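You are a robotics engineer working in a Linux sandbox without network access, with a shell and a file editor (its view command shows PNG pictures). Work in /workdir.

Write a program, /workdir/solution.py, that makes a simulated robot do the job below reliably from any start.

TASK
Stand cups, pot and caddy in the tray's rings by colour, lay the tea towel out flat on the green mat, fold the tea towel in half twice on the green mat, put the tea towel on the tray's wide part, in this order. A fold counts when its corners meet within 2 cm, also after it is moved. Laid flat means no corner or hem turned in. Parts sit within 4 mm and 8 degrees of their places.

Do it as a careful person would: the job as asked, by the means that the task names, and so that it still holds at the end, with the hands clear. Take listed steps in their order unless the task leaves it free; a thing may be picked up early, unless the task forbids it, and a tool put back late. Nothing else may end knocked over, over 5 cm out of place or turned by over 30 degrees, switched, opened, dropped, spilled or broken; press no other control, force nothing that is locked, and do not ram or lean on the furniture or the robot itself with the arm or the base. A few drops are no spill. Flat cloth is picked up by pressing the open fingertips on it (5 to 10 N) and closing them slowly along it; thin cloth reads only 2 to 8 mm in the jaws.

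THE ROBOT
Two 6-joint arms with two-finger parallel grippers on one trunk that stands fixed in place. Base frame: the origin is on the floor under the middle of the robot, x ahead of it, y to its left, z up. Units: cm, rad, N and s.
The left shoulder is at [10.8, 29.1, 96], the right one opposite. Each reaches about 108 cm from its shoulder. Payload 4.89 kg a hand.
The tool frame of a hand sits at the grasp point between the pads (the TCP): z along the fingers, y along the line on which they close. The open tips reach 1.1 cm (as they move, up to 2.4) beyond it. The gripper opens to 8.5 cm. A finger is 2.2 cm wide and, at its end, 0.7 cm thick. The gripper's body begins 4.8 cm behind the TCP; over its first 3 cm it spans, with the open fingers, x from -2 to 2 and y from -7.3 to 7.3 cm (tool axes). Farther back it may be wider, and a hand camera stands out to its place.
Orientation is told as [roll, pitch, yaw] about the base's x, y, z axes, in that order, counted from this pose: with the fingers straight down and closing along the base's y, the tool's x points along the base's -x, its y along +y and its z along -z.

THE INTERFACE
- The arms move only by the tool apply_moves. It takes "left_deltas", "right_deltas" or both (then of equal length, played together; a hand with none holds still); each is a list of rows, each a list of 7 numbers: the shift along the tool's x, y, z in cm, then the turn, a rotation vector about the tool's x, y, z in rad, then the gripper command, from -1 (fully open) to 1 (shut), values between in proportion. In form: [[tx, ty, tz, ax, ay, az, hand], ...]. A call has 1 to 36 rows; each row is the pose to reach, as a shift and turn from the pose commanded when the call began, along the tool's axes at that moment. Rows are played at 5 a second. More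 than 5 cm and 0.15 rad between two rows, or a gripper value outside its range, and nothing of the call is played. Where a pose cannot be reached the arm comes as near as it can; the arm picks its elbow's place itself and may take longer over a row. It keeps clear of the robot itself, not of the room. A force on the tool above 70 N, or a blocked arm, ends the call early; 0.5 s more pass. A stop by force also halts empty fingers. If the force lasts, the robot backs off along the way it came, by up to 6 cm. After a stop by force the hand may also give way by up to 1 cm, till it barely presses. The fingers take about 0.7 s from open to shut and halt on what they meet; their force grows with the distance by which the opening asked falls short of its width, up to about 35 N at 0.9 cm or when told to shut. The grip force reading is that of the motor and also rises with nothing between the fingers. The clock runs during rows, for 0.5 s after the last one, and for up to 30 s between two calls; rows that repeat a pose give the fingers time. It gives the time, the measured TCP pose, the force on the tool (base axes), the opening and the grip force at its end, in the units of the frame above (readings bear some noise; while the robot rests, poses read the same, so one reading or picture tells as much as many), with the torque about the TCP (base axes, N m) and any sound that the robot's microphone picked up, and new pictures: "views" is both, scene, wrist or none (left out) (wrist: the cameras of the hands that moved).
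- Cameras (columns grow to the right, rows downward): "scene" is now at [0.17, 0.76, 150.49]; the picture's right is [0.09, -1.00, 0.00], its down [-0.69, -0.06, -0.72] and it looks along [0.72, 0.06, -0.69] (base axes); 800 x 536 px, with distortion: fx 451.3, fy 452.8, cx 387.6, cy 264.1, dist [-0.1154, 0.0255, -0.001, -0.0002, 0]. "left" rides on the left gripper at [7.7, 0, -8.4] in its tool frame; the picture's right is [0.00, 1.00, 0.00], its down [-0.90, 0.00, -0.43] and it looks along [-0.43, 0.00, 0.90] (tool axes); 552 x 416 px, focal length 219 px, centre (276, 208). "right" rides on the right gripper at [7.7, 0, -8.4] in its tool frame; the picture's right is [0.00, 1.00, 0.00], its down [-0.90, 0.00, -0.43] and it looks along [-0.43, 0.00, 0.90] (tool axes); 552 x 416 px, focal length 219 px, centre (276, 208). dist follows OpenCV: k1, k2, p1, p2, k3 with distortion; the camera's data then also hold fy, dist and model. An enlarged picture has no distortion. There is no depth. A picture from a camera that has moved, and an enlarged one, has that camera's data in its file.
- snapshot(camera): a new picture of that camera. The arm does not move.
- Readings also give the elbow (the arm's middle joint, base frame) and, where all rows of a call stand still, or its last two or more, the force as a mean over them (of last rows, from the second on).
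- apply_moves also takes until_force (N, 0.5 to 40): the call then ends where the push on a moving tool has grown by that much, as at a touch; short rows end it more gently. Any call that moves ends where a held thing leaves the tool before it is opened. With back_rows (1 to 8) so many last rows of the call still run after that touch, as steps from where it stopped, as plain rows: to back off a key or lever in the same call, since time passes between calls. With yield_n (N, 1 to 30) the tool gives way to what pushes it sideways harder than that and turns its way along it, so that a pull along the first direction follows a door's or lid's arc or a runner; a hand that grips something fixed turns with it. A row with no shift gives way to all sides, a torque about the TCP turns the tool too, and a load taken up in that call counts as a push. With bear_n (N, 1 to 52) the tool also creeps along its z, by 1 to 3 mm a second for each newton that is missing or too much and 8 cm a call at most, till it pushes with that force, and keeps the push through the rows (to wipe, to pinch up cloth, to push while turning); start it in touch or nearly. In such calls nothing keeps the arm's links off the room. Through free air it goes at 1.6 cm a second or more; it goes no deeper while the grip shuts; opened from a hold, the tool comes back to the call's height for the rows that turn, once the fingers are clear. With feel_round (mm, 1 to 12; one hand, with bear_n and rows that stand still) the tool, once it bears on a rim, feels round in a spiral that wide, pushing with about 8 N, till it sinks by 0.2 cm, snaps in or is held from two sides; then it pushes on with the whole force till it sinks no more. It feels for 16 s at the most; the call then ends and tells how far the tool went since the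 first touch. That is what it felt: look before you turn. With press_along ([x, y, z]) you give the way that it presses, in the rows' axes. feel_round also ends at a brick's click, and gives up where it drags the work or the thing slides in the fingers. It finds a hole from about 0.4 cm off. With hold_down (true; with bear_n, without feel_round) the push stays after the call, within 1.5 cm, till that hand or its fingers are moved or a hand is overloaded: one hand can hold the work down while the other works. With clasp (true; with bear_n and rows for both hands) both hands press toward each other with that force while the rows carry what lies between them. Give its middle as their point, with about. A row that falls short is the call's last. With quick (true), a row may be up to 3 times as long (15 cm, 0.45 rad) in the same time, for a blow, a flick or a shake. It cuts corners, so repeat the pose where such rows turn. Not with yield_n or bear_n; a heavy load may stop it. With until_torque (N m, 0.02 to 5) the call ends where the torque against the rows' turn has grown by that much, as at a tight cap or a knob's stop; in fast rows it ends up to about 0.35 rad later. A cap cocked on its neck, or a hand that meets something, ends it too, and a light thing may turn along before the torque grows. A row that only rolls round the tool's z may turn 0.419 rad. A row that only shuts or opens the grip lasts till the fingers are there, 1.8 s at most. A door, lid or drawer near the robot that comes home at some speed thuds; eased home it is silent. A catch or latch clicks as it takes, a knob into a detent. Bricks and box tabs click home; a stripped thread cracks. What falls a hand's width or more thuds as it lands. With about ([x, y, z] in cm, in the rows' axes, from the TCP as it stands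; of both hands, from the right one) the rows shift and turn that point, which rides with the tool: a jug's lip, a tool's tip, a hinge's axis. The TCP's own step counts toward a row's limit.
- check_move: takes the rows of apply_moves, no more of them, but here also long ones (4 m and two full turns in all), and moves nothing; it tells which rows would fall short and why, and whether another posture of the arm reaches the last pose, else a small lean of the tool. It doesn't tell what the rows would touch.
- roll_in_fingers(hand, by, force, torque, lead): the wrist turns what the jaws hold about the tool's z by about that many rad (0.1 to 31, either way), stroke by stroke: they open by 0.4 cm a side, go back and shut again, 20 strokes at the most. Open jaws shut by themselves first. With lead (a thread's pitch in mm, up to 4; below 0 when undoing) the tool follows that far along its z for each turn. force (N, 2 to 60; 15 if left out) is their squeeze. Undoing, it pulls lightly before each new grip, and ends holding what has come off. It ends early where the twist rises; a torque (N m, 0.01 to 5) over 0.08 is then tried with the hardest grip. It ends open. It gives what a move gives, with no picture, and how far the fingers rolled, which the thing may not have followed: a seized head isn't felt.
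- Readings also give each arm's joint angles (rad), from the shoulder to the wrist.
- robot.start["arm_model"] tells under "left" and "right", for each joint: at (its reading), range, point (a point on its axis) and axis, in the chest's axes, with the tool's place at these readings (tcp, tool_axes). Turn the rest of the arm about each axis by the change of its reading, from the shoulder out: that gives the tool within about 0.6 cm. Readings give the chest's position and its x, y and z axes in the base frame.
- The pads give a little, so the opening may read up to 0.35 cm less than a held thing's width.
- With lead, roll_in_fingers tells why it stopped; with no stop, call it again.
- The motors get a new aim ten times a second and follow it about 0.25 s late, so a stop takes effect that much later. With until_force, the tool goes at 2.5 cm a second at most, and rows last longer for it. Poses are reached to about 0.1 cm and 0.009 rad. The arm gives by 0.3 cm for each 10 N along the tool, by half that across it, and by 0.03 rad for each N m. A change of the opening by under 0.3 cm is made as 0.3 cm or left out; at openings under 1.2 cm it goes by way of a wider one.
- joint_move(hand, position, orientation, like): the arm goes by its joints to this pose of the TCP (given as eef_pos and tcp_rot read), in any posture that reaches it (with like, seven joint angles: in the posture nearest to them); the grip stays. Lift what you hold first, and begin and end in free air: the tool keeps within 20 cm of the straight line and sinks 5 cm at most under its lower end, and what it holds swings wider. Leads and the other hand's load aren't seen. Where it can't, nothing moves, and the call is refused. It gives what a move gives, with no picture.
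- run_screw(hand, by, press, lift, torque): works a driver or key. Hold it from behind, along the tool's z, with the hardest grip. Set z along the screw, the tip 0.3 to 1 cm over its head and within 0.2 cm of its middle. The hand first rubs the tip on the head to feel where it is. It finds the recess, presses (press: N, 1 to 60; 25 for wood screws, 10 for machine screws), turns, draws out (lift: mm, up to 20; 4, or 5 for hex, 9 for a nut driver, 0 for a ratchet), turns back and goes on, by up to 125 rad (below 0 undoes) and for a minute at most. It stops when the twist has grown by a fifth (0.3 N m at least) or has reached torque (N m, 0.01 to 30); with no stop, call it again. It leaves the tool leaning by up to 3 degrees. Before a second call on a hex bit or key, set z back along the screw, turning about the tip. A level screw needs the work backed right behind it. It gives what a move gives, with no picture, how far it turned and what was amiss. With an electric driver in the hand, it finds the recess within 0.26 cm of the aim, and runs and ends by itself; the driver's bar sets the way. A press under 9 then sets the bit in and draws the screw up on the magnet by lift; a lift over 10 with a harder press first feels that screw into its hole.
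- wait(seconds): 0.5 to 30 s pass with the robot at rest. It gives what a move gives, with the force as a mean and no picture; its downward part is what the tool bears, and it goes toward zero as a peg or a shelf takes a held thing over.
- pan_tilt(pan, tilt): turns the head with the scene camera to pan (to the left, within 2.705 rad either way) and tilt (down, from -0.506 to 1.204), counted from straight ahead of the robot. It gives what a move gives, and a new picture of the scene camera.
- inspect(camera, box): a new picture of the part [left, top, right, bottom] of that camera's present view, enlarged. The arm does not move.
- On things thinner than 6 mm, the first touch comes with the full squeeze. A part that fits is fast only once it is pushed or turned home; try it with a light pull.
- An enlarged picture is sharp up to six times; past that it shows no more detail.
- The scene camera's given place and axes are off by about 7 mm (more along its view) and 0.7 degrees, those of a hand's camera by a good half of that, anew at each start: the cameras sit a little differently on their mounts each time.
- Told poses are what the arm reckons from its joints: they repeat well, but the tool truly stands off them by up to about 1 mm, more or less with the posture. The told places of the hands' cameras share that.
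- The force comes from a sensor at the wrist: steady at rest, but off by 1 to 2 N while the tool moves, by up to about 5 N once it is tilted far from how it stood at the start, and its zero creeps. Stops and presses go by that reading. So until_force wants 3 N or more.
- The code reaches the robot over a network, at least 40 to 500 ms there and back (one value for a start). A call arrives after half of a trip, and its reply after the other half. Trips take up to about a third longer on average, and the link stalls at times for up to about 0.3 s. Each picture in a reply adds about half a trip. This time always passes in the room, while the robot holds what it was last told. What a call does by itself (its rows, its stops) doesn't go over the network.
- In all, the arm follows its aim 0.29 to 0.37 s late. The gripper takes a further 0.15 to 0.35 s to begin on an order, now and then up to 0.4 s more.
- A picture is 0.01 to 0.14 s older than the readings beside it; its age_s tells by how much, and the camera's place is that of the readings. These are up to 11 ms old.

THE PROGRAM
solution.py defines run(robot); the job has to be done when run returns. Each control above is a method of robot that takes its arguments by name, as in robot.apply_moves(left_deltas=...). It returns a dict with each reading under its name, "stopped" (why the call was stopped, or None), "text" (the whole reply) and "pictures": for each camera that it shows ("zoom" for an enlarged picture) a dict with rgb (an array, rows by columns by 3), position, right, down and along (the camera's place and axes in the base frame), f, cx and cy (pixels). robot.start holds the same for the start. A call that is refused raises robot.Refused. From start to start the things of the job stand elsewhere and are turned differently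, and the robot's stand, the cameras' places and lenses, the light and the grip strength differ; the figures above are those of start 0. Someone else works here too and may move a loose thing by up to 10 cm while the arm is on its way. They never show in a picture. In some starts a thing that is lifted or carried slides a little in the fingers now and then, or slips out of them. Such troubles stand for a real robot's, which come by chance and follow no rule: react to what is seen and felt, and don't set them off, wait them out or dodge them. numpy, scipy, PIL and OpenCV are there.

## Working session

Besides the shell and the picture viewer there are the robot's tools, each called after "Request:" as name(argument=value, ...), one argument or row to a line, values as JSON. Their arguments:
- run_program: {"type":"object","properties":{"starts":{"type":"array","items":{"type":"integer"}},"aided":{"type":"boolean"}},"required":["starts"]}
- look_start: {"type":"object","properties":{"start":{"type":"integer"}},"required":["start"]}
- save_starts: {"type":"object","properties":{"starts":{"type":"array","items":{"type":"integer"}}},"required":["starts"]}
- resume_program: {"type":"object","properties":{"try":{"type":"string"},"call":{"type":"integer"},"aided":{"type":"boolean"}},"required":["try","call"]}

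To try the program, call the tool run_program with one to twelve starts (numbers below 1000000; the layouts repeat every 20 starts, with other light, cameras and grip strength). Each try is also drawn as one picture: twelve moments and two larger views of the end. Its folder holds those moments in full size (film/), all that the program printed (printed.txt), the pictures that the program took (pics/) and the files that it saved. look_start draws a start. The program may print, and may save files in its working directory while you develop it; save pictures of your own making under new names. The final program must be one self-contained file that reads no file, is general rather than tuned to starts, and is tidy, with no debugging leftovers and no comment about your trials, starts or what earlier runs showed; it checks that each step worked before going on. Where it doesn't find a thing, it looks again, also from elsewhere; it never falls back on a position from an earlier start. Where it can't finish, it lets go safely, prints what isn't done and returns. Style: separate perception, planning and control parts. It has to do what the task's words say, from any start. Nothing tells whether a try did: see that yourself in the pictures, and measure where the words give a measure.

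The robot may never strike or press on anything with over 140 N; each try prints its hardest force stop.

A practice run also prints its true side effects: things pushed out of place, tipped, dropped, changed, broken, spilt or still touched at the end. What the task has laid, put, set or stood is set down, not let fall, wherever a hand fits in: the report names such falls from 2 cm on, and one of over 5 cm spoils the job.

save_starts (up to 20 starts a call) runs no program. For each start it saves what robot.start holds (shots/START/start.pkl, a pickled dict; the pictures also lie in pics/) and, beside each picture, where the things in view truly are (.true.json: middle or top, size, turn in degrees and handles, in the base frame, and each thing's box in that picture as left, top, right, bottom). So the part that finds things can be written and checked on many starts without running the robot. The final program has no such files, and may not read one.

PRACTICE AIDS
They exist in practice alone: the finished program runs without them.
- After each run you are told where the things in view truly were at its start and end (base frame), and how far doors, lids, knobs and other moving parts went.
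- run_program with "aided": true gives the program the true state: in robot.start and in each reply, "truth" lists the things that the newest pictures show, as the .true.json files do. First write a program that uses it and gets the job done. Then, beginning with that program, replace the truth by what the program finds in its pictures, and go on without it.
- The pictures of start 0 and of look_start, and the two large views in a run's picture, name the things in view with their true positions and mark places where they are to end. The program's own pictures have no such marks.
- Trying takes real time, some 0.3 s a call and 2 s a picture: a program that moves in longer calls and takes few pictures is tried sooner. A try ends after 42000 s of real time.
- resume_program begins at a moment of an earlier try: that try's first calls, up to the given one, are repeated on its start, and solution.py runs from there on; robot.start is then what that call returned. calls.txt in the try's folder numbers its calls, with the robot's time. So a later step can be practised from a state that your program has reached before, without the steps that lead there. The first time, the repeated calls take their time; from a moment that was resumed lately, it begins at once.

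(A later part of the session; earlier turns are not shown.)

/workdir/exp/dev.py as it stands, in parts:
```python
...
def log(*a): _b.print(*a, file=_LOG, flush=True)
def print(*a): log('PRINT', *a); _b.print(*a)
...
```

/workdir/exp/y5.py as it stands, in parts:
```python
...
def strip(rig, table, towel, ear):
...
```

```bash
cd /workdir; cat > tmp/zs.py <<'E'
import glob,re,ast,sys,numpy as np
np.set_printoptions(precision=1,suppress=True,linewidth=200)
for f in sorted(glob.glob(f'runs/{sys.argv[1]}*/log.txt')):
    if len(sys.argv)>2 and f.split('start')[1].split('/')[0] not in sys.argv[2:]: continue
    print(f.split('/')[1]); last=None; st=[]
    for l in open(f):
        m=re.search(r'pic \w+ towel (\[\[.*\]\]) (\S+) (\S+)',l)
        if m: last=(np.array(ast.literal_eval(m.group(1))),m.group(2),float(m.group(3))-72)
        if l.startswith('STAGE'): st.append(l.split()[1][:9])
        if 'plan_squaring' in l: st.append('SQ')
        m=re.search(r'look_at_mat (top\d+) area (\d+).*lack (\[.*?\])',l)
        if m and int(m.group(2))>1150:
            c=last[0]; d=c[:,:2]-c[:,:2].mean(0); o=[np.argmax(d@w) for w in ([-1,-1],[1,-1],[1,1],[-1,1])]
            print('  ',','.join(st[-3:]).ljust(30),m.group(1),m.group(2),'lack',m.group(3),'z',c[o,2]-72,'open',last[1],'top %.1f'%last[2]); st=[]
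        if 'FLAT' in l: print('   FLAT')
E
python3 tmp/zs.py 038
```

```text
038_start60
038_start61
   make_neat,open_furt,spread_ou  top3 1185 lack [0.7 0.9 0.2 0.2] z [0.1 0.1 0.1 0.1] open 0.95 top 2.9
   slide_int                      top4 1280 lack [0.4 0.7 0.2 0.4] z [0.1 0.1 0.1 0.2] open 0.97 top 1.6
   make_neat,SQ                   top5 1304 lack [0.3 0.5 0.2 0.3] z [0.1 0.1 0.1 0.2] open 0.99 top 1.0
   smooth_co                      top6 1296 lack [0.4 0.6 0.2 0.4] z [0.1 0.1 0.1 0.2] open 0.99 top 1.0
   FLAT
038_start62
   make_neat,open_furt,spread_ou  top5 1167 lack [ 0.2  1.6 -0.5  2.3] z [0.1 0.1 0.1 2.9] open 0.87 top 2.9
   slide_int                      top6 1271 lack [0.2 0.6 0.5 0.7] z [0.1 0.1 0.1 2.6] open 0.97 top 2.6
   make_neat,SQ                   top7 1301 lack [0.1 0.5 0.4 0.6] z [0.1 0.1 0.1 2.4] open 1.0 top 2.4
   smooth_co                      top8 1301 lack [0.1 0.6 0.4 0.5] z [0.1 0.1 0.1 2.2] open 1.0 top 2.2
   FLAT
038_start63
   make_neat,open_furt,spread_ou  top6 1239 lack [ 1.8 -0.   0.7  1. ] z [2.1 0.3 0.1 1.6] open 0.95 top 2.1
   free_hand,open_furt,spread_ou  top8 1167 lack [ 1.6 -0.7 -0.6  0.4] z [2.1 0.2 0.1 1.3] open 0.87 top 2.9
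   slide_int                      top9 1281 lack [1.4 0.3 0.5 0.4] z [2.1 0.1 0.1 1.2] open 1.0 top 2.1
   free_hand,open_furt,spread_ou  top11 1176 lack [ 1.6 -0.5 -0.5  0.5] z [2.1 0.3 0.1 1.3] open 0.88 top 2.9
   slide_int                      top12 1285 lack [1.3 0.4 0.4 0.4] z [2.1 0.1 0.1 1.3] open 1.0 top 2.1
   make_neat,hang_over,slide_int  top14 1292 lack [1.4 0.3 0.3 0.4] z [2.1 0.1 0.2 1. ] open 0.99 top 2.1
   smooth_co                      top15 1296 lack [0.4 0.2 0.3 0.4] z [1.7 0.1 0.2 0.9] open 0.99 top 1.7
   SQ                             top16 1302 lack [0.5 0.3 0.3 0.3] z [1.8 0.1 0.3 0.9] open 0.99 top 1.8
   smooth_co                      top17 1303 lack [0.5 0.2 0.3 0.3] z [1.6 0.1 0.3 0.8] open 0.99 top 1.6
   FLAT
   slide_int,slide_int,slide_int  top28 1151 lack [2.1 1.7 1.2 2.3] z [0.1 0.1 0.3 0.1] open 0.88 top 2.5
   make_neat,open_furt,spread_ou  top29 1155 lack [-0.2  0.5  0.4 -0.2] z [0.1 0.2 0.5 0.1] open 0.89 top 2.7
   slide_int                      top30 1268 lack [0.2 0.3 0.1 1. ] z [0.1 0.2 0.5 0.1] open 0.97 top 1.7
   slide_int                      top31 1191 lack [0.2 0.4 0.2 0.2] z [0.1 0.1 0.4 0.1] open 0.99 top 0.9
   slide_int                      top32 1295 lack [0.2 0.4 0.1 0.6] z [0.1 0.2 0.5 0.1] open 0.98 top 1.0
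   make_neat,smooth_co            top33 1296 lack [0.2 0.2 0.2 0.5] z [0.1 0.2 0.4 0.1] open 0.98 top 0.7
   FLAT
   open_furt,spread_ou,slide_int  top46 1207 lack [ 0.9  0.2 -0.1  1.6] z [0.1 0.9 0.7 0.6] open 0.92 top 1.6
   slide_int                      top47 1197 lack [0.3 0.1 0.3 0.1] z [0.1 0.9 0.5 1.1] open 0.97 top 1.2
   slide_int                      top48 1270 lack [0.2 0.  0.1 0.9] z [0.1 0.9 0.5 1.1] open 0.98 top 1.2
   make_neat,hang_over,slide_int  top50 1284 lack [0.3 0.1 0.1 0.9] z [0.1 0.9 0.4 1.1] open 0.98 top 1.1
   smooth_co                      top51 1288 lack [ 0.2 -0.   0.1  0.4] z [0.1 0.7 0.4 0.8] open 0.98 top 0.9
   SQ                             top52 1296 lack [0.2 0.  0.1 0.5] z [0.1 0.7 0.4 0.8] open 0.99 top 0.9
   SQ                             top53 1294 lack [0.2 0.1 0.2 0.6] z [0.1 0.7 0.5 0.8] open 1.0 top 0.9
   smooth_co                      top54 1295 lack [0.1 0.2 0.  0.6] z [0.1 0.7 0.4 0.8] open 1.0 top 0.9
   FLAT
038_start64
   open_furt,spread_ou,slide_int  top5 1252 lack [0.5 0.5 0.5 0.4] z [0.1 0.1 0.1 0.1] open 0.96 top 1.3
   slide_int                      top6 1285 lack [0.6 0.4 0.4 0.5] z [0.1 0.1 0.1 0.1] open 0.98 top 0.9
   slide_int                      top7 1280 lack [0.6 0.3 0.3 0.4] z [0.1 0.1 0.1 0.1] open 0.97 top 0.7
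   make_neat,SQ                   top8 1293 lack [0.5 0.3 0.2 0.4] z [0.1 0.1 0.1 0.1] open 0.99 top 0.6
   smooth_co                      top9 1294 lack [0.5 0.3 0.3 0.4] z [0.1 0.1 0.1 0.1] open 0.99 top 0.6
   FLAT
038_start65
   open_furt,spread_ou,slide_int  top4 1221 lack [0.9 2.3 0.3 0.9] z [0.1 0.1 0.1 0.1] open 0.93 top 1.7
   slide_int                      top5 1197 lack [0.4 2.1 0.3 0.4] z [0.1 0.1 0.1 0.2] open 0.95 top 1.6
   slide_int                      top6 1250 lack [0.6 2.2 0.3 0.6] z [0.1 0.1 0.1 0.2] open 0.96 top 1.5
   make_neat,open_furt,spread_ou  top7 1199 lack [0.3 0.5 0.4 0.3] z [0.2 0.1 0.1 0.1] open 0.97 top 1.1
   slide_int                      top8 1283 lack [0.3 0.4 0.2 0.8] z [0.2 0.1 0.1 0.1] open 0.98 top 1.0
   make_neat,SQ                   top9 1297 lack [0.2 0.4 0.2 0.5] z [0.2 0.1 0.1 0.2] open 0.99 top 0.9
   smooth_co                      top10 1297 lack [0.2 0.5 0.2 0.4] z [0.1 0.1 0.1 0.2] open 0.99 top 0.8
   FLAT
038_start66
   open_furt,spread_ou,slide_int  top4 1249 lack [0.3 2.7 0.1 1.3] z [0.1 0.1 0.5 0.2] open 0.96 top 1.9
   slide_int                      top5 1155 lack [0.  2.7 0.1 0.2] z [0.1 0.1 0.5 0.3] open 0.97 top 1.5
   slide_int                      top6 1282 lack [0.4 2.7 0.1 0.4] z [0.1 0.1 0.5 0.3] open 0.99 top 0.8
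   make_neat,smooth_co            top7 1285 lack [0.4 2.6 0.  0.4] z [0.1 0.1 0.5 0.3] open 0.99 top 0.9
   bring_far                      top8 1172 lack [0.4 0.  6.5 0.3] z [0.2 0.1 0.2 0.5] open 0.98 top 0.8
                                  top9 1169 lack [-0.2  1.8  1.   1.9] z [0.5 0.3 0.1 0.1] open 0.9 top 2.8
   slide_int,open_furt,spread_ou  top11 1184 lack [ 0.3 -0.5 -0.2  2.8] z [0.4 0.1 0.1 0.1] open 0.88 top 2.9
   slide_int                      top12 1286 lack [0.1 0.1 0.3 2.9] z [0.4 0.2 0.1 0.1] open 0.99 top 0.8
   make_neat,hang_over,slide_int  top14 1289 lack [0.3 0.1 0.3 2.9] z [0.3 0.3 0.1 0.1] open 1.0 top 1.0
   smooth_co                      top15 1289 lack [0.3 0.2 0.3 2.9] z [0.3 0.3 0.1 0.1] open 1.0 top 1.0
   bring_far,hang_over,slide_int  top17 1301 lack [0.2 0.1 0.3 0.5] z [0.2 0.3 0.1 0.1] open 0.99 top 0.7
   SQ                             top18 1307 lack [0.2 0.1 0.3 0.4] z [0.2 0.3 0.1 0.1] open 1.0 top 0.6
   smooth_co                      top19 1309 lack [0.2 0.2 0.3 0.3] z [0.2 0.3 0.1 0.1] open 1.0 top 0.6
   FLAT
038_start67
   open_furt,spread_ou,slide_int  top5 1277 lack [0.4 0.3 0.6 0.2] z [0.7 0.1 0.1 0.1] open 0.99 top 0.8
   slide_int                      top6 1277 lack [0.5 0.2 0.5 0.3] z [0.8 0.1 0.1 0.1] open 0.98 top 0.8
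   make_neat,SQ                   top7 1298 lack [0.4 0.2 0.5 0.4] z [0.8 0.1 0.1 0.1] open 1.0 top 0.8
   SQ                             top8 1300 lack [0.4 0.1 0.5 0.4] z [0.8 0.1 0.1 0.1] open 1.0 top 0.8
   smooth_co                      top9 1307 lack [0.4 0.2 0.4 0.4] z [0.7 0.1 0.1 0.1] open 1.0 top 0.8
   FLAT
038_start68
   open_furt,spread_ou,slide_int  top4 1184 lack [0.9 0.1 0.2 1.9] z [0.1 0.1 0.1 0.1] open 0.9 top 2.6
   slide_int                      top5 1185 lack [0.2 0.7 0.4 1.3] z [0.1 0.1 0.1 0.1] open 0.96 top 1.7
   slide_int                      top6 1269 lack [0.4 0.8 0.2 1.8] z [0.1 0.1 0.1 0.1] open 0.98 top 1.5
   make_neat,hang_over,slide_int  top8 1294 lack [0.4 1.  0.1 0.5] z [0.1 0.1 0.1 0.1] open 1.0 top 0.8
   smooth_co                      top9 1298 lack [0.3 1.1 0.1 0.4] z [0.1 0.1 0.1 0.1] open 1.0 top 0.8
   bring_far                      top10 1184 lack [ 0.4 -0.1  5.9  0.2] z [0.1 0.1 0.1 0.1] open 0.98 top 1.2
                                  top11 1162 lack [-0.1  0.8  0.8  0.6] z [0.1 0.1 0.1 0.1] open 0.9 top 2.9
   slide_int,open_furt,spread_ou  top13 1259 lack [0.3 0.5 0.5 1.3] z [0.1 0.1 0.1 0.1] open 0.97 top 2.8
   make_neat,hang_over,slide_int  top15 1304 lack [0.2 0.2 0.1 0.3] z [0.1 0.1 0.1 0.1] open 0.99 top 0.8
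   SQ                             top16 1305 lack [0.2 0.3 0.1 0.4] z [0.1 0.1 0.1 0.1] open 1.0 top 0.8
   smooth_co                      top17 1305 lack [0.2 0.2 0.1 0.3] z [0.1 0.1 0.1 0.1] open 1.0 top 0.8
   FLAT
038_start69
   make_neat,open_furt,spread_ou  top9 1158 lack [ 0.8 -0.7 -0.4  0.1] z [0.1 0.3 0.1 1.2] open 0.89 top 2.9
   slide_int                      top10 1274 lack [0.3 0.1 0.3 0.1] z [0.1 0.3 0.1 1.2] open 0.98 top 1.4
   make_neat,SQ                   top11 1287 lack [0.4 0.1 0.3 0.1] z [0.1 0.3 0.1 1.2] open 0.98 top 1.3
   smooth_co                      top12 1286 lack [0.4 0.2 0.3 0. ] z [0.1 0.2 0.1 1.1] open 0.98 top 1.3
   FLAT
038_start70
038_start71
   make_neat,open_furt,spread_ou  top3 1196 lack [0.3 1.6 0.6 0.2] z [0.1 0.1 0.1 0.2] open 0.95 top 1.9
   slide_int                      top4 1278 lack [0.2 1.4 0.3 0.1] z [0.1 0.1 0.1 0.2] open 0.98 top 0.9
   make_neat,smooth_co            top5 1284 lack [0.3 1.3 0.2 0. ] z [0.1 0.1 0.1 0.2] open 0.98 top 0.9
   bring_far                      top6 1163 lack [0.1 0.1 5.  0.7] z [0.2 0.1 0.1 0.1] open 0.95 top 2.2
                                  top7 1211 lack [1.  0.  0.2 1. ] z [0.1 0.2 0.1 0.1] open 0.93 top 1.8
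   slide_int                      top8 1165 lack [-0.   0.2  0.5  0.2] z [0.1 0.2 0.1 0.1] open 0.98 top 1.1
   slide_int                      top9 1280 lack [ 0.4 -0.   0.2  1.2] z [0.1 0.3 0.1 0.1] open 1.0 top 0.9
   hang_over,slide_int            top11 1289 lack [ 0.4 -0.   0.2  0.3] z [0.1 0.3 0.1 0.1] open 1.0 top 0.8
   SQ                             top12 1299 lack [0.3 0.1 0.1 0.4] z [0.1 0.3 0.1 0.1] open 1.0 top 0.8
   smooth_co                      top13 1299 lack [0.3 0.  0.2 0.4] z [0.1 0.3 0.1 0.1] open 1.0 top 0.8
   FLAT
```

```bash
cd /workdir; grep -n "top7\|top8\|smooth_corners" -A12 runs/038_start62/log.txt | sed -n 1,34p | cut -c1-260; ls runs/038_start62/pics | grep zoom.png | tr '\n' ' '; python3 - <<'E'
import cv2,numpy as np
ims=[]
for s,n in ((62,7),(62,8),(63,15),(63,17),(69,12),(67,9)):
    im=cv2.imread(f'/workdir/runs/038_start{s}/top{n:02d}.png'); ims.append(cv2.resize(im[110:360,20:380],None,fx=1.7,fy=1.7,interpolation=cv2.INTER_CUBIC))
cv2.imwrite('/workdir/tmp/m.png',np.vstack([np.hstack(ims[i:i+2]) for i in (0,2,4)]))
E
```

```text
228:   > look_at_mat top7 area 1301 [ 76.44 -15.93] d[29.65 29.57] b[43.64 43.59] skew 0.2 dir 93 mf 0.2 lack [0.1 0.5 0.4 0.6] SPREAD [29.4 28.6 42.4 43.  52.5 50.7]
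229:STAGE smooth_corners after call 161
230-162 real  956 t 372.6 n17 l [61.93, 4.5, 78.14] [0.   0.   1.09] F[0.1, 0.7, 0.4] w3.54 g0.0 r [63.34, -37.34, 78.17] [ 0.   0.  -0.7] F[-0.4, -0.5, 0.3] w3.54 g0.0 
231-163 real  957 t 374.5 n6 l [61.85, 4.57, 75.16] [0.   0.   1.09] F[-0.6, -0.4, 0.2] w3.54 g0.1 r [63.47, -37.45, 75.09] [ 0.   0.  -0.7] F[-0.2, -0.4, -0.5] w3.54 g0.0 
232-164 real  965 t 378.5 n16 l [59.12, 5.95, 74.59] [-0.01 -0.    1.08] F[0.5, -1.0, 0.7] w3.54 g0.0 r [61.41, -39.76, 74.57] [ 0.    0.   -0.69] F[-0.4, -0.6, 0.2] w3.57 g0.2 
233-165 real  969 t 380.5 n6 l [59.11, 5.95, 85.04] [-0.01 -0.    1.08] F[-0.7, 0.0, -0.1] w3.54 g0.0 r [61.42, -39.78, 85.06] [ 0.    0.   -0.69] F[0.0, -0.6, -0.5] w3.57 g0.1 
234-166 real  972 t 385.2 n20 l [89.15, 5.98, 78.15] [-0.   -0.1  -0.96] F[0.2, 0.2, 0.4] w3.54 g0.1 r [91.11, -36.53, 78.06] [0.   0.   1.02] F[-0.5, -0.4, 0.1] w3.57 g0.0 
235-167 real  974 t 387.0 n5 l [89.08, 5.99, 75.22] [-0.   -0.1  -0.96] F[0.5, 0.1, 1.1] w3.54 g0.0 r [91.16, -36.29, 75.07] [0.   0.   1.02] F[-0.4, -0.5, -0.3] w3.57 g0.0 
236-168 real  979 t 390.9 n16 l [91.54, 7.85, 74.7] [ 0.   -0.11 -0.96] F[0.7, -0.1, 0.4] w3.54 g0.0 r [93.72, -37.94, 74.6] [-0.01  0.    1.03] F[-0.6, -0.6, -0.1] w3.57 g0.1 
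237-169 real  980 t 392.9 n6 l [91.57, 7.81, 85.02] [ 0.   -0.11 -0.96] F[-0.2, -0.3, -1.0] w3.54 g0.0 r [93.71, -37.94, 85.01] [-0.01  0.    1.03] F[-0.2, -0.3, -0.4] w3.57 g0.0 
238-170 real  982 t 395.9 n11 l [62.93, 33.63, 96.12] [-0.  -0.  -0.6] F[0.3, 0.1, 0.0] w3.54 g0.2 r [73.26, -15.29, 114.23] [ 0.01  0.   -0.01] F[-0.4, -0.1, -0.1] w3.57 g0.2 
239-171 pic right towel [[62.5, -38.5, 72.1], [91.8, -36.7, 72.1], [89.9, 6.3, 72.1], [61.2, 4.1, 74.2]] 1.0 74.2
240:   > look_at_mat top8 area 1301 [ 76.42 -15.95] d[29.64 29.58] b[43.6  43.61] skew 0.2 dir 93 mf 0.2 lack [0.1 0.6 0.4 0.5] SPREAD [29.4 28.8 42.6 43.  52.5 51. ]
241-   > lay_flat FLAT ([[62.5, -38.5, 72.1], [91.8, -36.7, 72.1], [89.9, 6.3, 72.1], [61.2, 4.1, 74.2]], 1.0, 74.2)
242-STAGE fold_first after call 171
243-   > plan_crease {'left': (array([ 63.43, -16.58]), 'yaw', 0.05, 'lean', array([0., 0.]), 'op', 3.5), 'right': (array([ 89.41, -15.32]), 'yaw', 0.05, 'lean', array([0., 0.]), 'op', 3.5)}
244-172 real  984 t 399.8 n15 l [63.56, -16.45, 77.51] [0.01 0.   0.05] F[0.0, -0.6, 0.8] w3.54 g0.1 r [89.44, -15.42, 77.77] [-0.    0.    0.05] F[0.2, -0.5, 0.0] w3.57 g0.0 
245-173 real  986 t 401.8 n6 l [63.49, -16.56, 74.65] [0.01 0.   0.05] F[0.3, 0.3, 0.6] w3.54 g0.0 r [89.41, -15.35, 74.69] [-0.   -0.    0.05] F[-0.3, -0.8, 0.2] w3.57 g0.0 
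246-174 real 1021 t 411.0 n12 l [63.48, -16.63, 74.57] [-0.   -0.    0.05] F[-0.5, -0.5, 8.0] w0.37 g4.2 r [89.43, -15.33, 74.54] [ 0.   -0.01  0.05] F[-0.4, -0.9, 8.1] w0.24 g20.9 
247-175 real 1040 t 415.5 n19 l [61.54, -40.68, 97.34] [-0.44 -0.28  0.07] F[1.0, 0.3, -0.2] w0.24 g21.2 r [88.27, -41.6, 97.75] [-0.    0.01  0.  ] F[-0.2, -0.5, -0.1] w0.24 g21.1 
248-176 real 1063 t 420.2 n19 l [62.49, -8.87, 75.6] [-0.6  -0.01  0.  ] F[1.5, -0.8, -0.1] w0.24 g20.8 r [87.78, -8.97, 75.61] [-0.55 -0.14  0.04] F[-0.8, 0.1, -0.7] w0.24 g21.0 
249-177 real 1068 t 421.6 n1 l [62.48, -8.9, 75.61] [-0.6  -0.01  0.  ] F[1.6, -0.6, 0.3] w2.86 g0.1 r [87.78, -8.99, 75.62] [-0.55 -0.14  0.04] F[-1.1, 0.0, -0.1] w2.86 g0.1 
250-178 real 1072 t 423.3 n5 l [62.53, -6.04, 79.69] [-0.6  -0.01  0.  ] F[0.9, -1.3, -0.3] w2.86 g0.0 r [87.07, -6.45, 79.83] [-0.55 -0.14  0.04] F[-1.2, 0.0, -0.3] w2.86 g0.1 
251-179 real 1073 t 424.9 n4 l [62.46, -6.03, 85.01] [-0.6  -0.01  0.  ] F[1.9, -0.9, 0.3] w2.86 g0.1 r [87.07, -6.41, 85.03] [-0.54 -0.14  0.04] F[-0.9, 0.3, -0.4] w2.86 g0.2 
252-180 real 1075 t 427.9 n11 l [63.14, 33.78, 95.98] [-0.  -0.  -0.6] F[-0.1, 0.0, 0.3] w2.86 g0.1 r [73.1, -15.11, 114.1] [-0.   -0.01 -0.  ] F[0.0, -0.4, -0.3] w2.86 g0.1 
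027_zoom.png 028_zoom.png 037_zoom.png 107_zoom.png 114_zoom.png 135_zoom.png 153_zoom.png 168_zoom.png 182_zoom.png 188_zoom.png 195_zoom.png 206_zoom.png 218_zoom.png 235_zoom.png 240_zoom.png 245_zoom.png 246_zoom.png 252_zoom.png 254_zoom.png 261_zoom.png 269_zoom.png 279_zoom.png 281_zoom.png 
```

View /workdir/tmp/m.png

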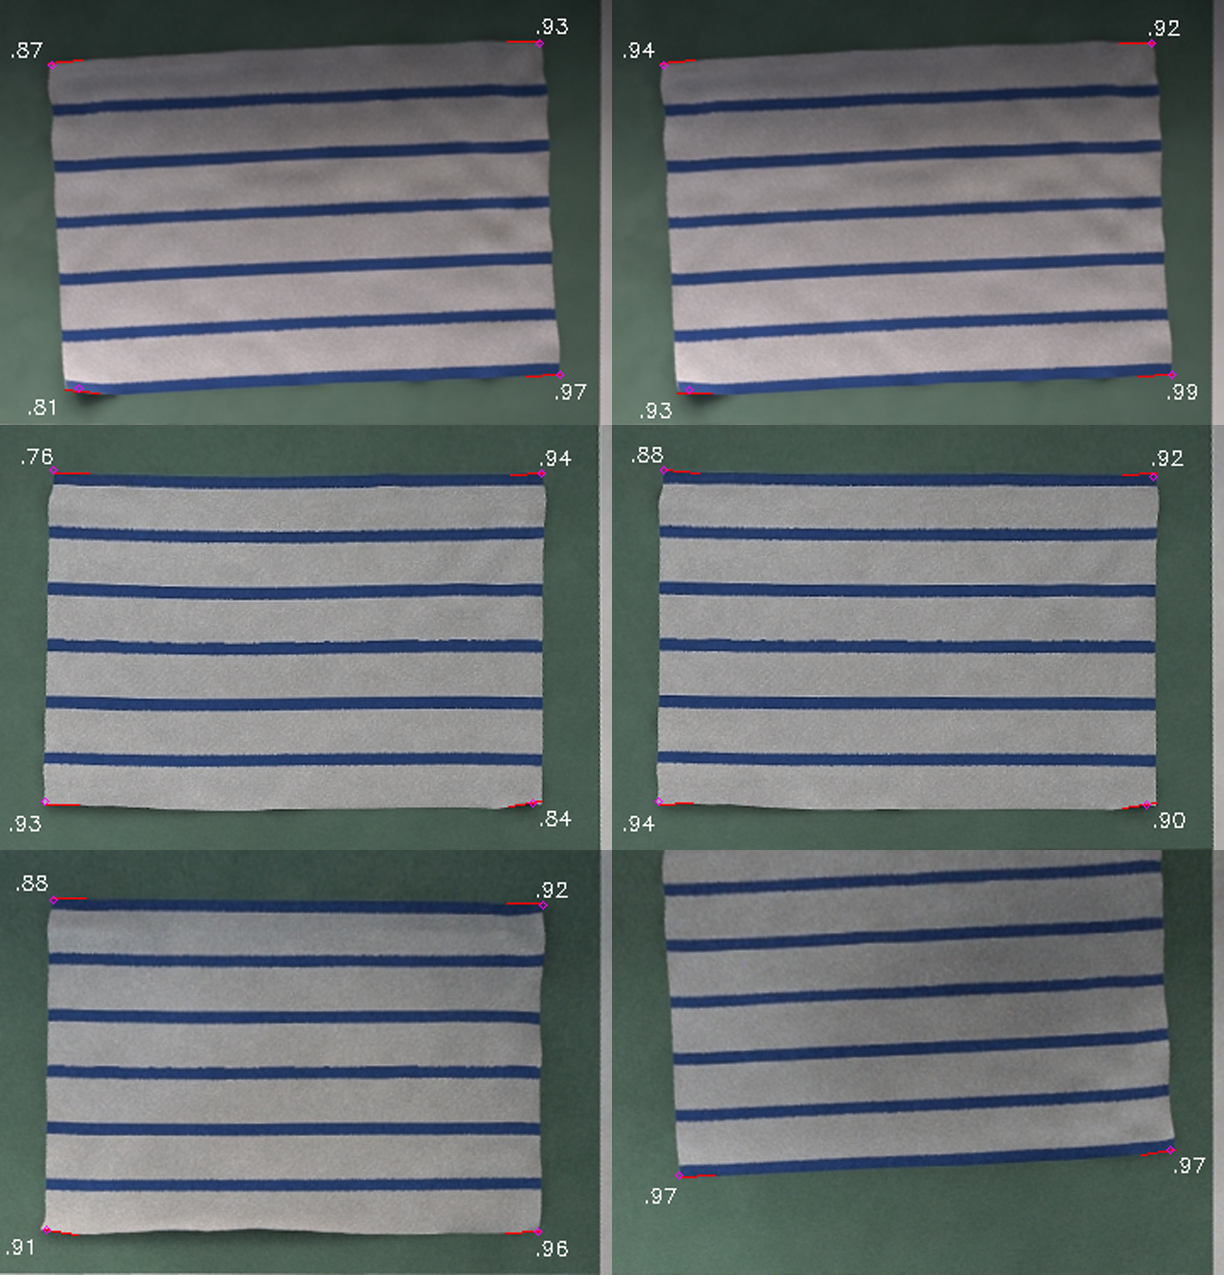

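```bash
cd /workdir; cat > tmp/f2.py <<'E'
import glob,re,ast,sys,numpy as np
np.set_printoptions(precision=2,suppress=True,linewidth=200)
for f in sorted(glob.glob(f'runs/{sys.argv[1]}*/log.txt')):
    last=None; lk=''; sights=[]; pre=None
    for l in open(f):
        m=re.search(r'pic \w+ towel (\[\[.*\]\]) (\S+) (\S+)',l)
        if m: last=np.array(ast.literal_eval(m.group(1)))
        if 'look_at_mat' in l: lk=l; lc=last
        if 'STAGE fold_second' in l: sights=[]; pre=None
        if 'take_hem' in l and pre is None: pre=(lk,lc); w=l.split('take_hem')[1].strip()
        if 'pull_taut' in l: pt=float(l.split()[-1])
        if 'sight_far_hem' in l: sights.append(l.split('sight_far_hem')[1].strip())
        m=re.search(r'PACKET (\(.*\))',l)
        if m and pre:
            c=np.array(ast.literal_eval(m.group(1))[0]); h=pre[1]; near=np.argsort(h[:,0])[:2]; far=np.argsort(h[:,0])[2:]
            print(f.split('/')[1],re.search(r'top\d+ .*? mf \S+',pre[0]).group(0),w,'taut %.1f'%pt)
            print('    before near',h[near].tolist(),'far',h[far].tolist(),'dy near-far %.2f'%(h[near,1].mean()-h[far,1].mean()))
            for s in sights: print('    ',re.sub(r'np.float64','',s))
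            print('    after  near',c[near].tolist(),'far',c[far].tolist(),'e',c[near].mean(0)-c[far].mean(0))
E
python3 tmp/f2.py 038
```

```text
038_start61 top8 area 461 [64.11 -1.1 ] d[20.82 21.21] b[21.76 21.47] skew 0.6 dir 91 mf 0.4 (True, [0.24, 0.24]) taut 17.7
    before near [[49.0, -11.5, 67.6], [49.1, -11.4, 67.5]] far [[73.7, -11.9, 72.4], [74.6, -11.8, 72.5]] dy near-far 0.40
     ('left', 72.0, (71.29), [[57.2, -10.7], [70.4, -12.0], [71.3, -11.9], [57.1, -10.7]])
     ('right', 72.0, (71.29), [[57.1, -10.7], [70.4, -12.0], [71.3, -11.9], [57.1, -10.7]])
    after  near [[71.7, -11.2, 72.8], [70.7, -11.5, 72.8]] far [[70.5, -12.1, 72.2], [71.3, -11.9, 72.2]] e [0.3  0.65 0.6 ]
038_start62 top10 area 471 [69.19 -0.94] d[21.26 21.16] b[22.21 21.68] skew 0.4 dir 90 mf 0.2 (True, [0.24, 0.27]) taut 18.0
    before near [[53.7, -11.9, 67.5], [55.6, -11.2, 67.9]] far [[78.9, -11.8, 72.1], [79.6, -11.2, 72.4]] dy near-far -0.05
     ('left', 74.88, (73.92), [[60.1, -11.3], [73.0, -11.9], [73.7, -11.4], [60.0, -11.0]])
     ('right', 74.88, (73.93), [[60.1, -11.3], [73.0, -11.9], [73.7, -11.4], [60.0, -11.0]])
    after  near [[74.2, -11.9, 72.8], [73.6, -11.5, 73.7]] far [[73.2, -12.2, 72.1], [73.9, -11.6, 72.1]] e [0.35 0.2  1.15]
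038_start63 top56 area 467 [63.83 -1.36] d[21.38 21.18] b[21.61 21.62] skew 0.5 dir 90 mf 0.1 (True, [0.23, 0.29]) taut 18.0
    before near [[48.5, -12.1, 67.5], [49.1, -11.2, 67.9]] far [[73.9, -12.0, 72.9], [74.3, -12.2, 72.1]] dy near-far 0.45
     ('left', 72.0, (70.9), [[70.6, -12.5], [57.2, -11.3], [57.3, -11.5], [70.1, -12.3]])
     ('right', 72.0, (70.75), [[70.6, -12.5], [57.2, -11.3], [57.3, -11.5], [70.1, -12.3]])
    after  near [[71.0, -11.9, 72.7], [69.9, -11.6, 73.3]] far [[70.3, -12.4, 72.6], [70.8, -12.4, 72.1]] e [-0.1   0.65  0.65]
038_start64 top11 area 465 [74.03 -1.06] d[21.41 20.92] b[21.69 21.63] skew 0.1 dir 90 mf 0.3 (True, [0.24, 0.24]) taut 18.0
    before near [[58.7, -11.8, 67.6], [58.8, -11.6, 67.8]] far [[83.9, -11.8, 72.2], [84.7, -11.5, 72.1]] dy near-far -0.05
     ('left', 79.93, (78.28), [[65.1, -11.3], [78.2, -11.7], [79.0, -11.4], [65.0, -11.4]])
     ('right', 79.93, (78.92), [[65.1, -11.3], [78.2, -11.7], [79.0, -11.4], [65.0, -11.4]])
    after  near [[78.6, -11.7, 72.7], [77.3, -11.9, 72.9]] far [[78.4, -11.6, 72.2], [79.1, -11.4, 72.1]] e [-0.8  -0.3   0.65]
038_start65 top12 area 463 [68.97 -5.9 ] d[20.95 21.09] b[21.74 21.72] skew 0.2 dir 90 mf 0.3 (True, [0.25, 0.28]) taut 17.9
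    before near [[52.7, -17.0, 68.0], [53.2, -16.2, 67.4]] far [[79.1, -16.8, 72.2], [79.5, -16.7, 72.1]] dy near-far 0.15
     ('left', 74.82, (73.96), [[60.1, -16.5], [73.2, -17.1], [73.6, -17.0], [60.0, -16.0]])
     ('right', 74.82, (73.47), [[60.1, -16.5], [73.2, -17.1], [73.6, -17.0], [60.0, -16.0]])
    after  near [[72.8, -17.1, 72.8], [72.8, -16.6, 72.9]] far [[73.1, -17.2, 72.2], [73.5, -17.1, 72.1]] e [-0.5  0.3  0.7]
038_start66 top21 area 465 [68.99 -5.81] d[20.97 21.04] b[21.82 21.85] skew 0.1 dir 90 mf 0.1 (True, [0.24, 0.24]) taut 17.9
    before near [[53.2, -16.9, 67.8], [53.3, -16.2, 67.6]] far [[79.5, -16.3, 72.3], [79.5, -16.6, 72.5]] dy near-far -0.10
     ('left', 74.87, (73.92), [[74.0, -16.2], [60.1, -16.2], [60.2, -16.4], [74.0, -16.5]])
     ('right', 74.87, (74.07), [[74.0, -16.2], [60.1, -16.2], [60.2, -16.4], [74.0, -16.5]])
    after  near [[74.0, -16.8, 72.4], [73.7, -16.5, 72.6]] far [[74.1, -16.2, 72.1], [74.1, -16.5, 72.3]] e [-0.25 -0.3   0.3 ]
038_start67 top11 area 461 [68.99 -6.12] d[20.94 20.82] b[21.86 21.64] skew 0.2 dir 90 mf 0.4 (True, [0.22, 0.25]) taut 17.7
    before near [[53.1, -16.6, 67.8], [54.3, -16.7, 67.5]] far [[79.0, -16.9, 72.2], [79.5, -16.4, 72.1]] dy near-far 0.00
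     ('left', 74.8, (73.8), [[60.1, -16.5], [73.4, -16.9], [73.9, -16.3], [60.0, -16.4]])
     ('right', 74.8, (73.82), [[60.1, -16.5], [73.4, -16.9], [73.9, -16.3], [60.0, -16.4]])
    after  near [[73.9, -16.6, 72.5], [73.2, -16.8, 72.9]] far [[73.6, -16.8, 72.1], [74.0, -16.3, 72.1]] e [-0.25 -0.15  0.6 ]
038_start68 top19 area 468 [69.04 -0.99] d[21.33 21.02] b[21.83 21.85] skew 0.1 dir 91 mf 0.1 (True, [0.23, 0.29]) taut 18.3
    before near [[53.2, -11.8, 67.6], [53.6, -11.1, 67.9]] far [[79.3, -11.6, 72.2], [79.6, -11.4, 72.1]] dy near-far 0.05
     ('left', 74.85, (73.84), [[73.8, -11.4], [60.0, -10.9], [60.1, -11.1], [73.5, -11.6]])
     ('right', 74.85, (74.05), [[73.8, -11.4], [60.0, -10.9], [60.1, -11.1], [73.5, -11.6]])
    after  near [[76.3, -11.0, 72.2], [75.2, -11.2, 72.6]] far [[76.0, -11.2, 72.2], [76.1, -11.0, 72.1]] e [-0.3   0.    0.25]
038_start69 top14 area 460 [69.38  0.25] d[20.74 21.13] b[21.68 21.62] skew 0.1 dir 90 mf 0.1 (True, [0.24, 0.32]) taut 18.6
    before near [[53.4, -10.7, 68.6], [54.7, -10.7, 68.0]] far [[79.5, -10.1, 72.3], [79.6, -10.7, 72.6]] dy near-far -0.30
     ('left', 74.94, (73.38), [[73.5, -10.6], [60.2, -10.8], [60.1, -11.1], [73.4, -10.1]])
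     ('right', 74.94, (73.54), [[73.5, -10.6], [60.2, -10.8], [60.1, -11.1], [73.4, -10.1]])
    after  near [[72.0, -11.0, 73.2], [72.2, -11.4, 73.6]] far [[73.4, -10.1, 72.1], [73.6, -10.6, 72.2]] e [-1.4  -0.85  1.25]
038_start71 top15 area 467 [64.13 -1.01] d[21.06 21.14] b[21.77 21.9 ] skew 0.2 dir 90 mf 0.1 (True, [0.25, 0.28]) taut 18.2
    before near [[49.0, -11.4, 67.7], [49.1, -12.0, 67.9]] far [[74.5, -11.8, 72.5], [74.7, -11.6, 72.2]] dy near-far 0.00
     ('left', 72.0, (71.14), [[71.2, -11.7], [57.1, -10.9], [57.2, -11.1], [70.8, -12.0]])
     ('right', 72.0, (71.1), [[71.2, -11.7], [57.1, -10.9], [57.2, -11.0], [70.8, -12.0]])
    after  near [[70.0, -11.6, 72.7], [71.3, -11.6, 72.9]] far [[71.1, -11.8, 72.5], [71.3, -11.7, 72.3]] e [-0.55  0.15  0.4 ]
```

```bash
cd /workdir && ls && wc -l src/*.py && cat build.sh
```

```text
build.sh
exp
old
pics
runs
shots
solution.py
src
start0
tmp
    16 src/00_head.py
   195 src/10_geometry.py
   144 src/20_camera.py
   131 src/22_mat.py
   120 src/24_outlines.py
   223 src/26_things.py
   191 src/30_towel.py
   106 src/40_reach.py
   102 src/42_grasps.py
   151 src/44_pinches.py
    87 src/45_strokes.py
   110 src/46_tracks.py
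    84 src/47_tow.py
   149 src/60_rig.py
   119 src/62_cloth.py
   108 src/70_table.py
   162 src/72_tea_set.py
   116 src/74_towel.py
   112 src/75_flat.py
   159 src/76_folds.py
    34 src/90_run.py
  2619 total
#!/bin/bash
# ./build.sh -> final solution.py ; ./build.sh dev [extra.py] -> with logging wrapper
cd /workdir
cat src/*.py > solution.py
if [ "$1" = dev ]; then
  sed '/^#EXTRA#/,$d' exp/dev.py >> solution.py
  shift; for f in "$@"; do cat "$f" >> solution.py; done
  sed '1,/^#EXTRA#/d' exp/dev.py >> solution.py
fi
python3 -m py_compile solution.py && wc -l solution.py; rm -rf __pycache__
```

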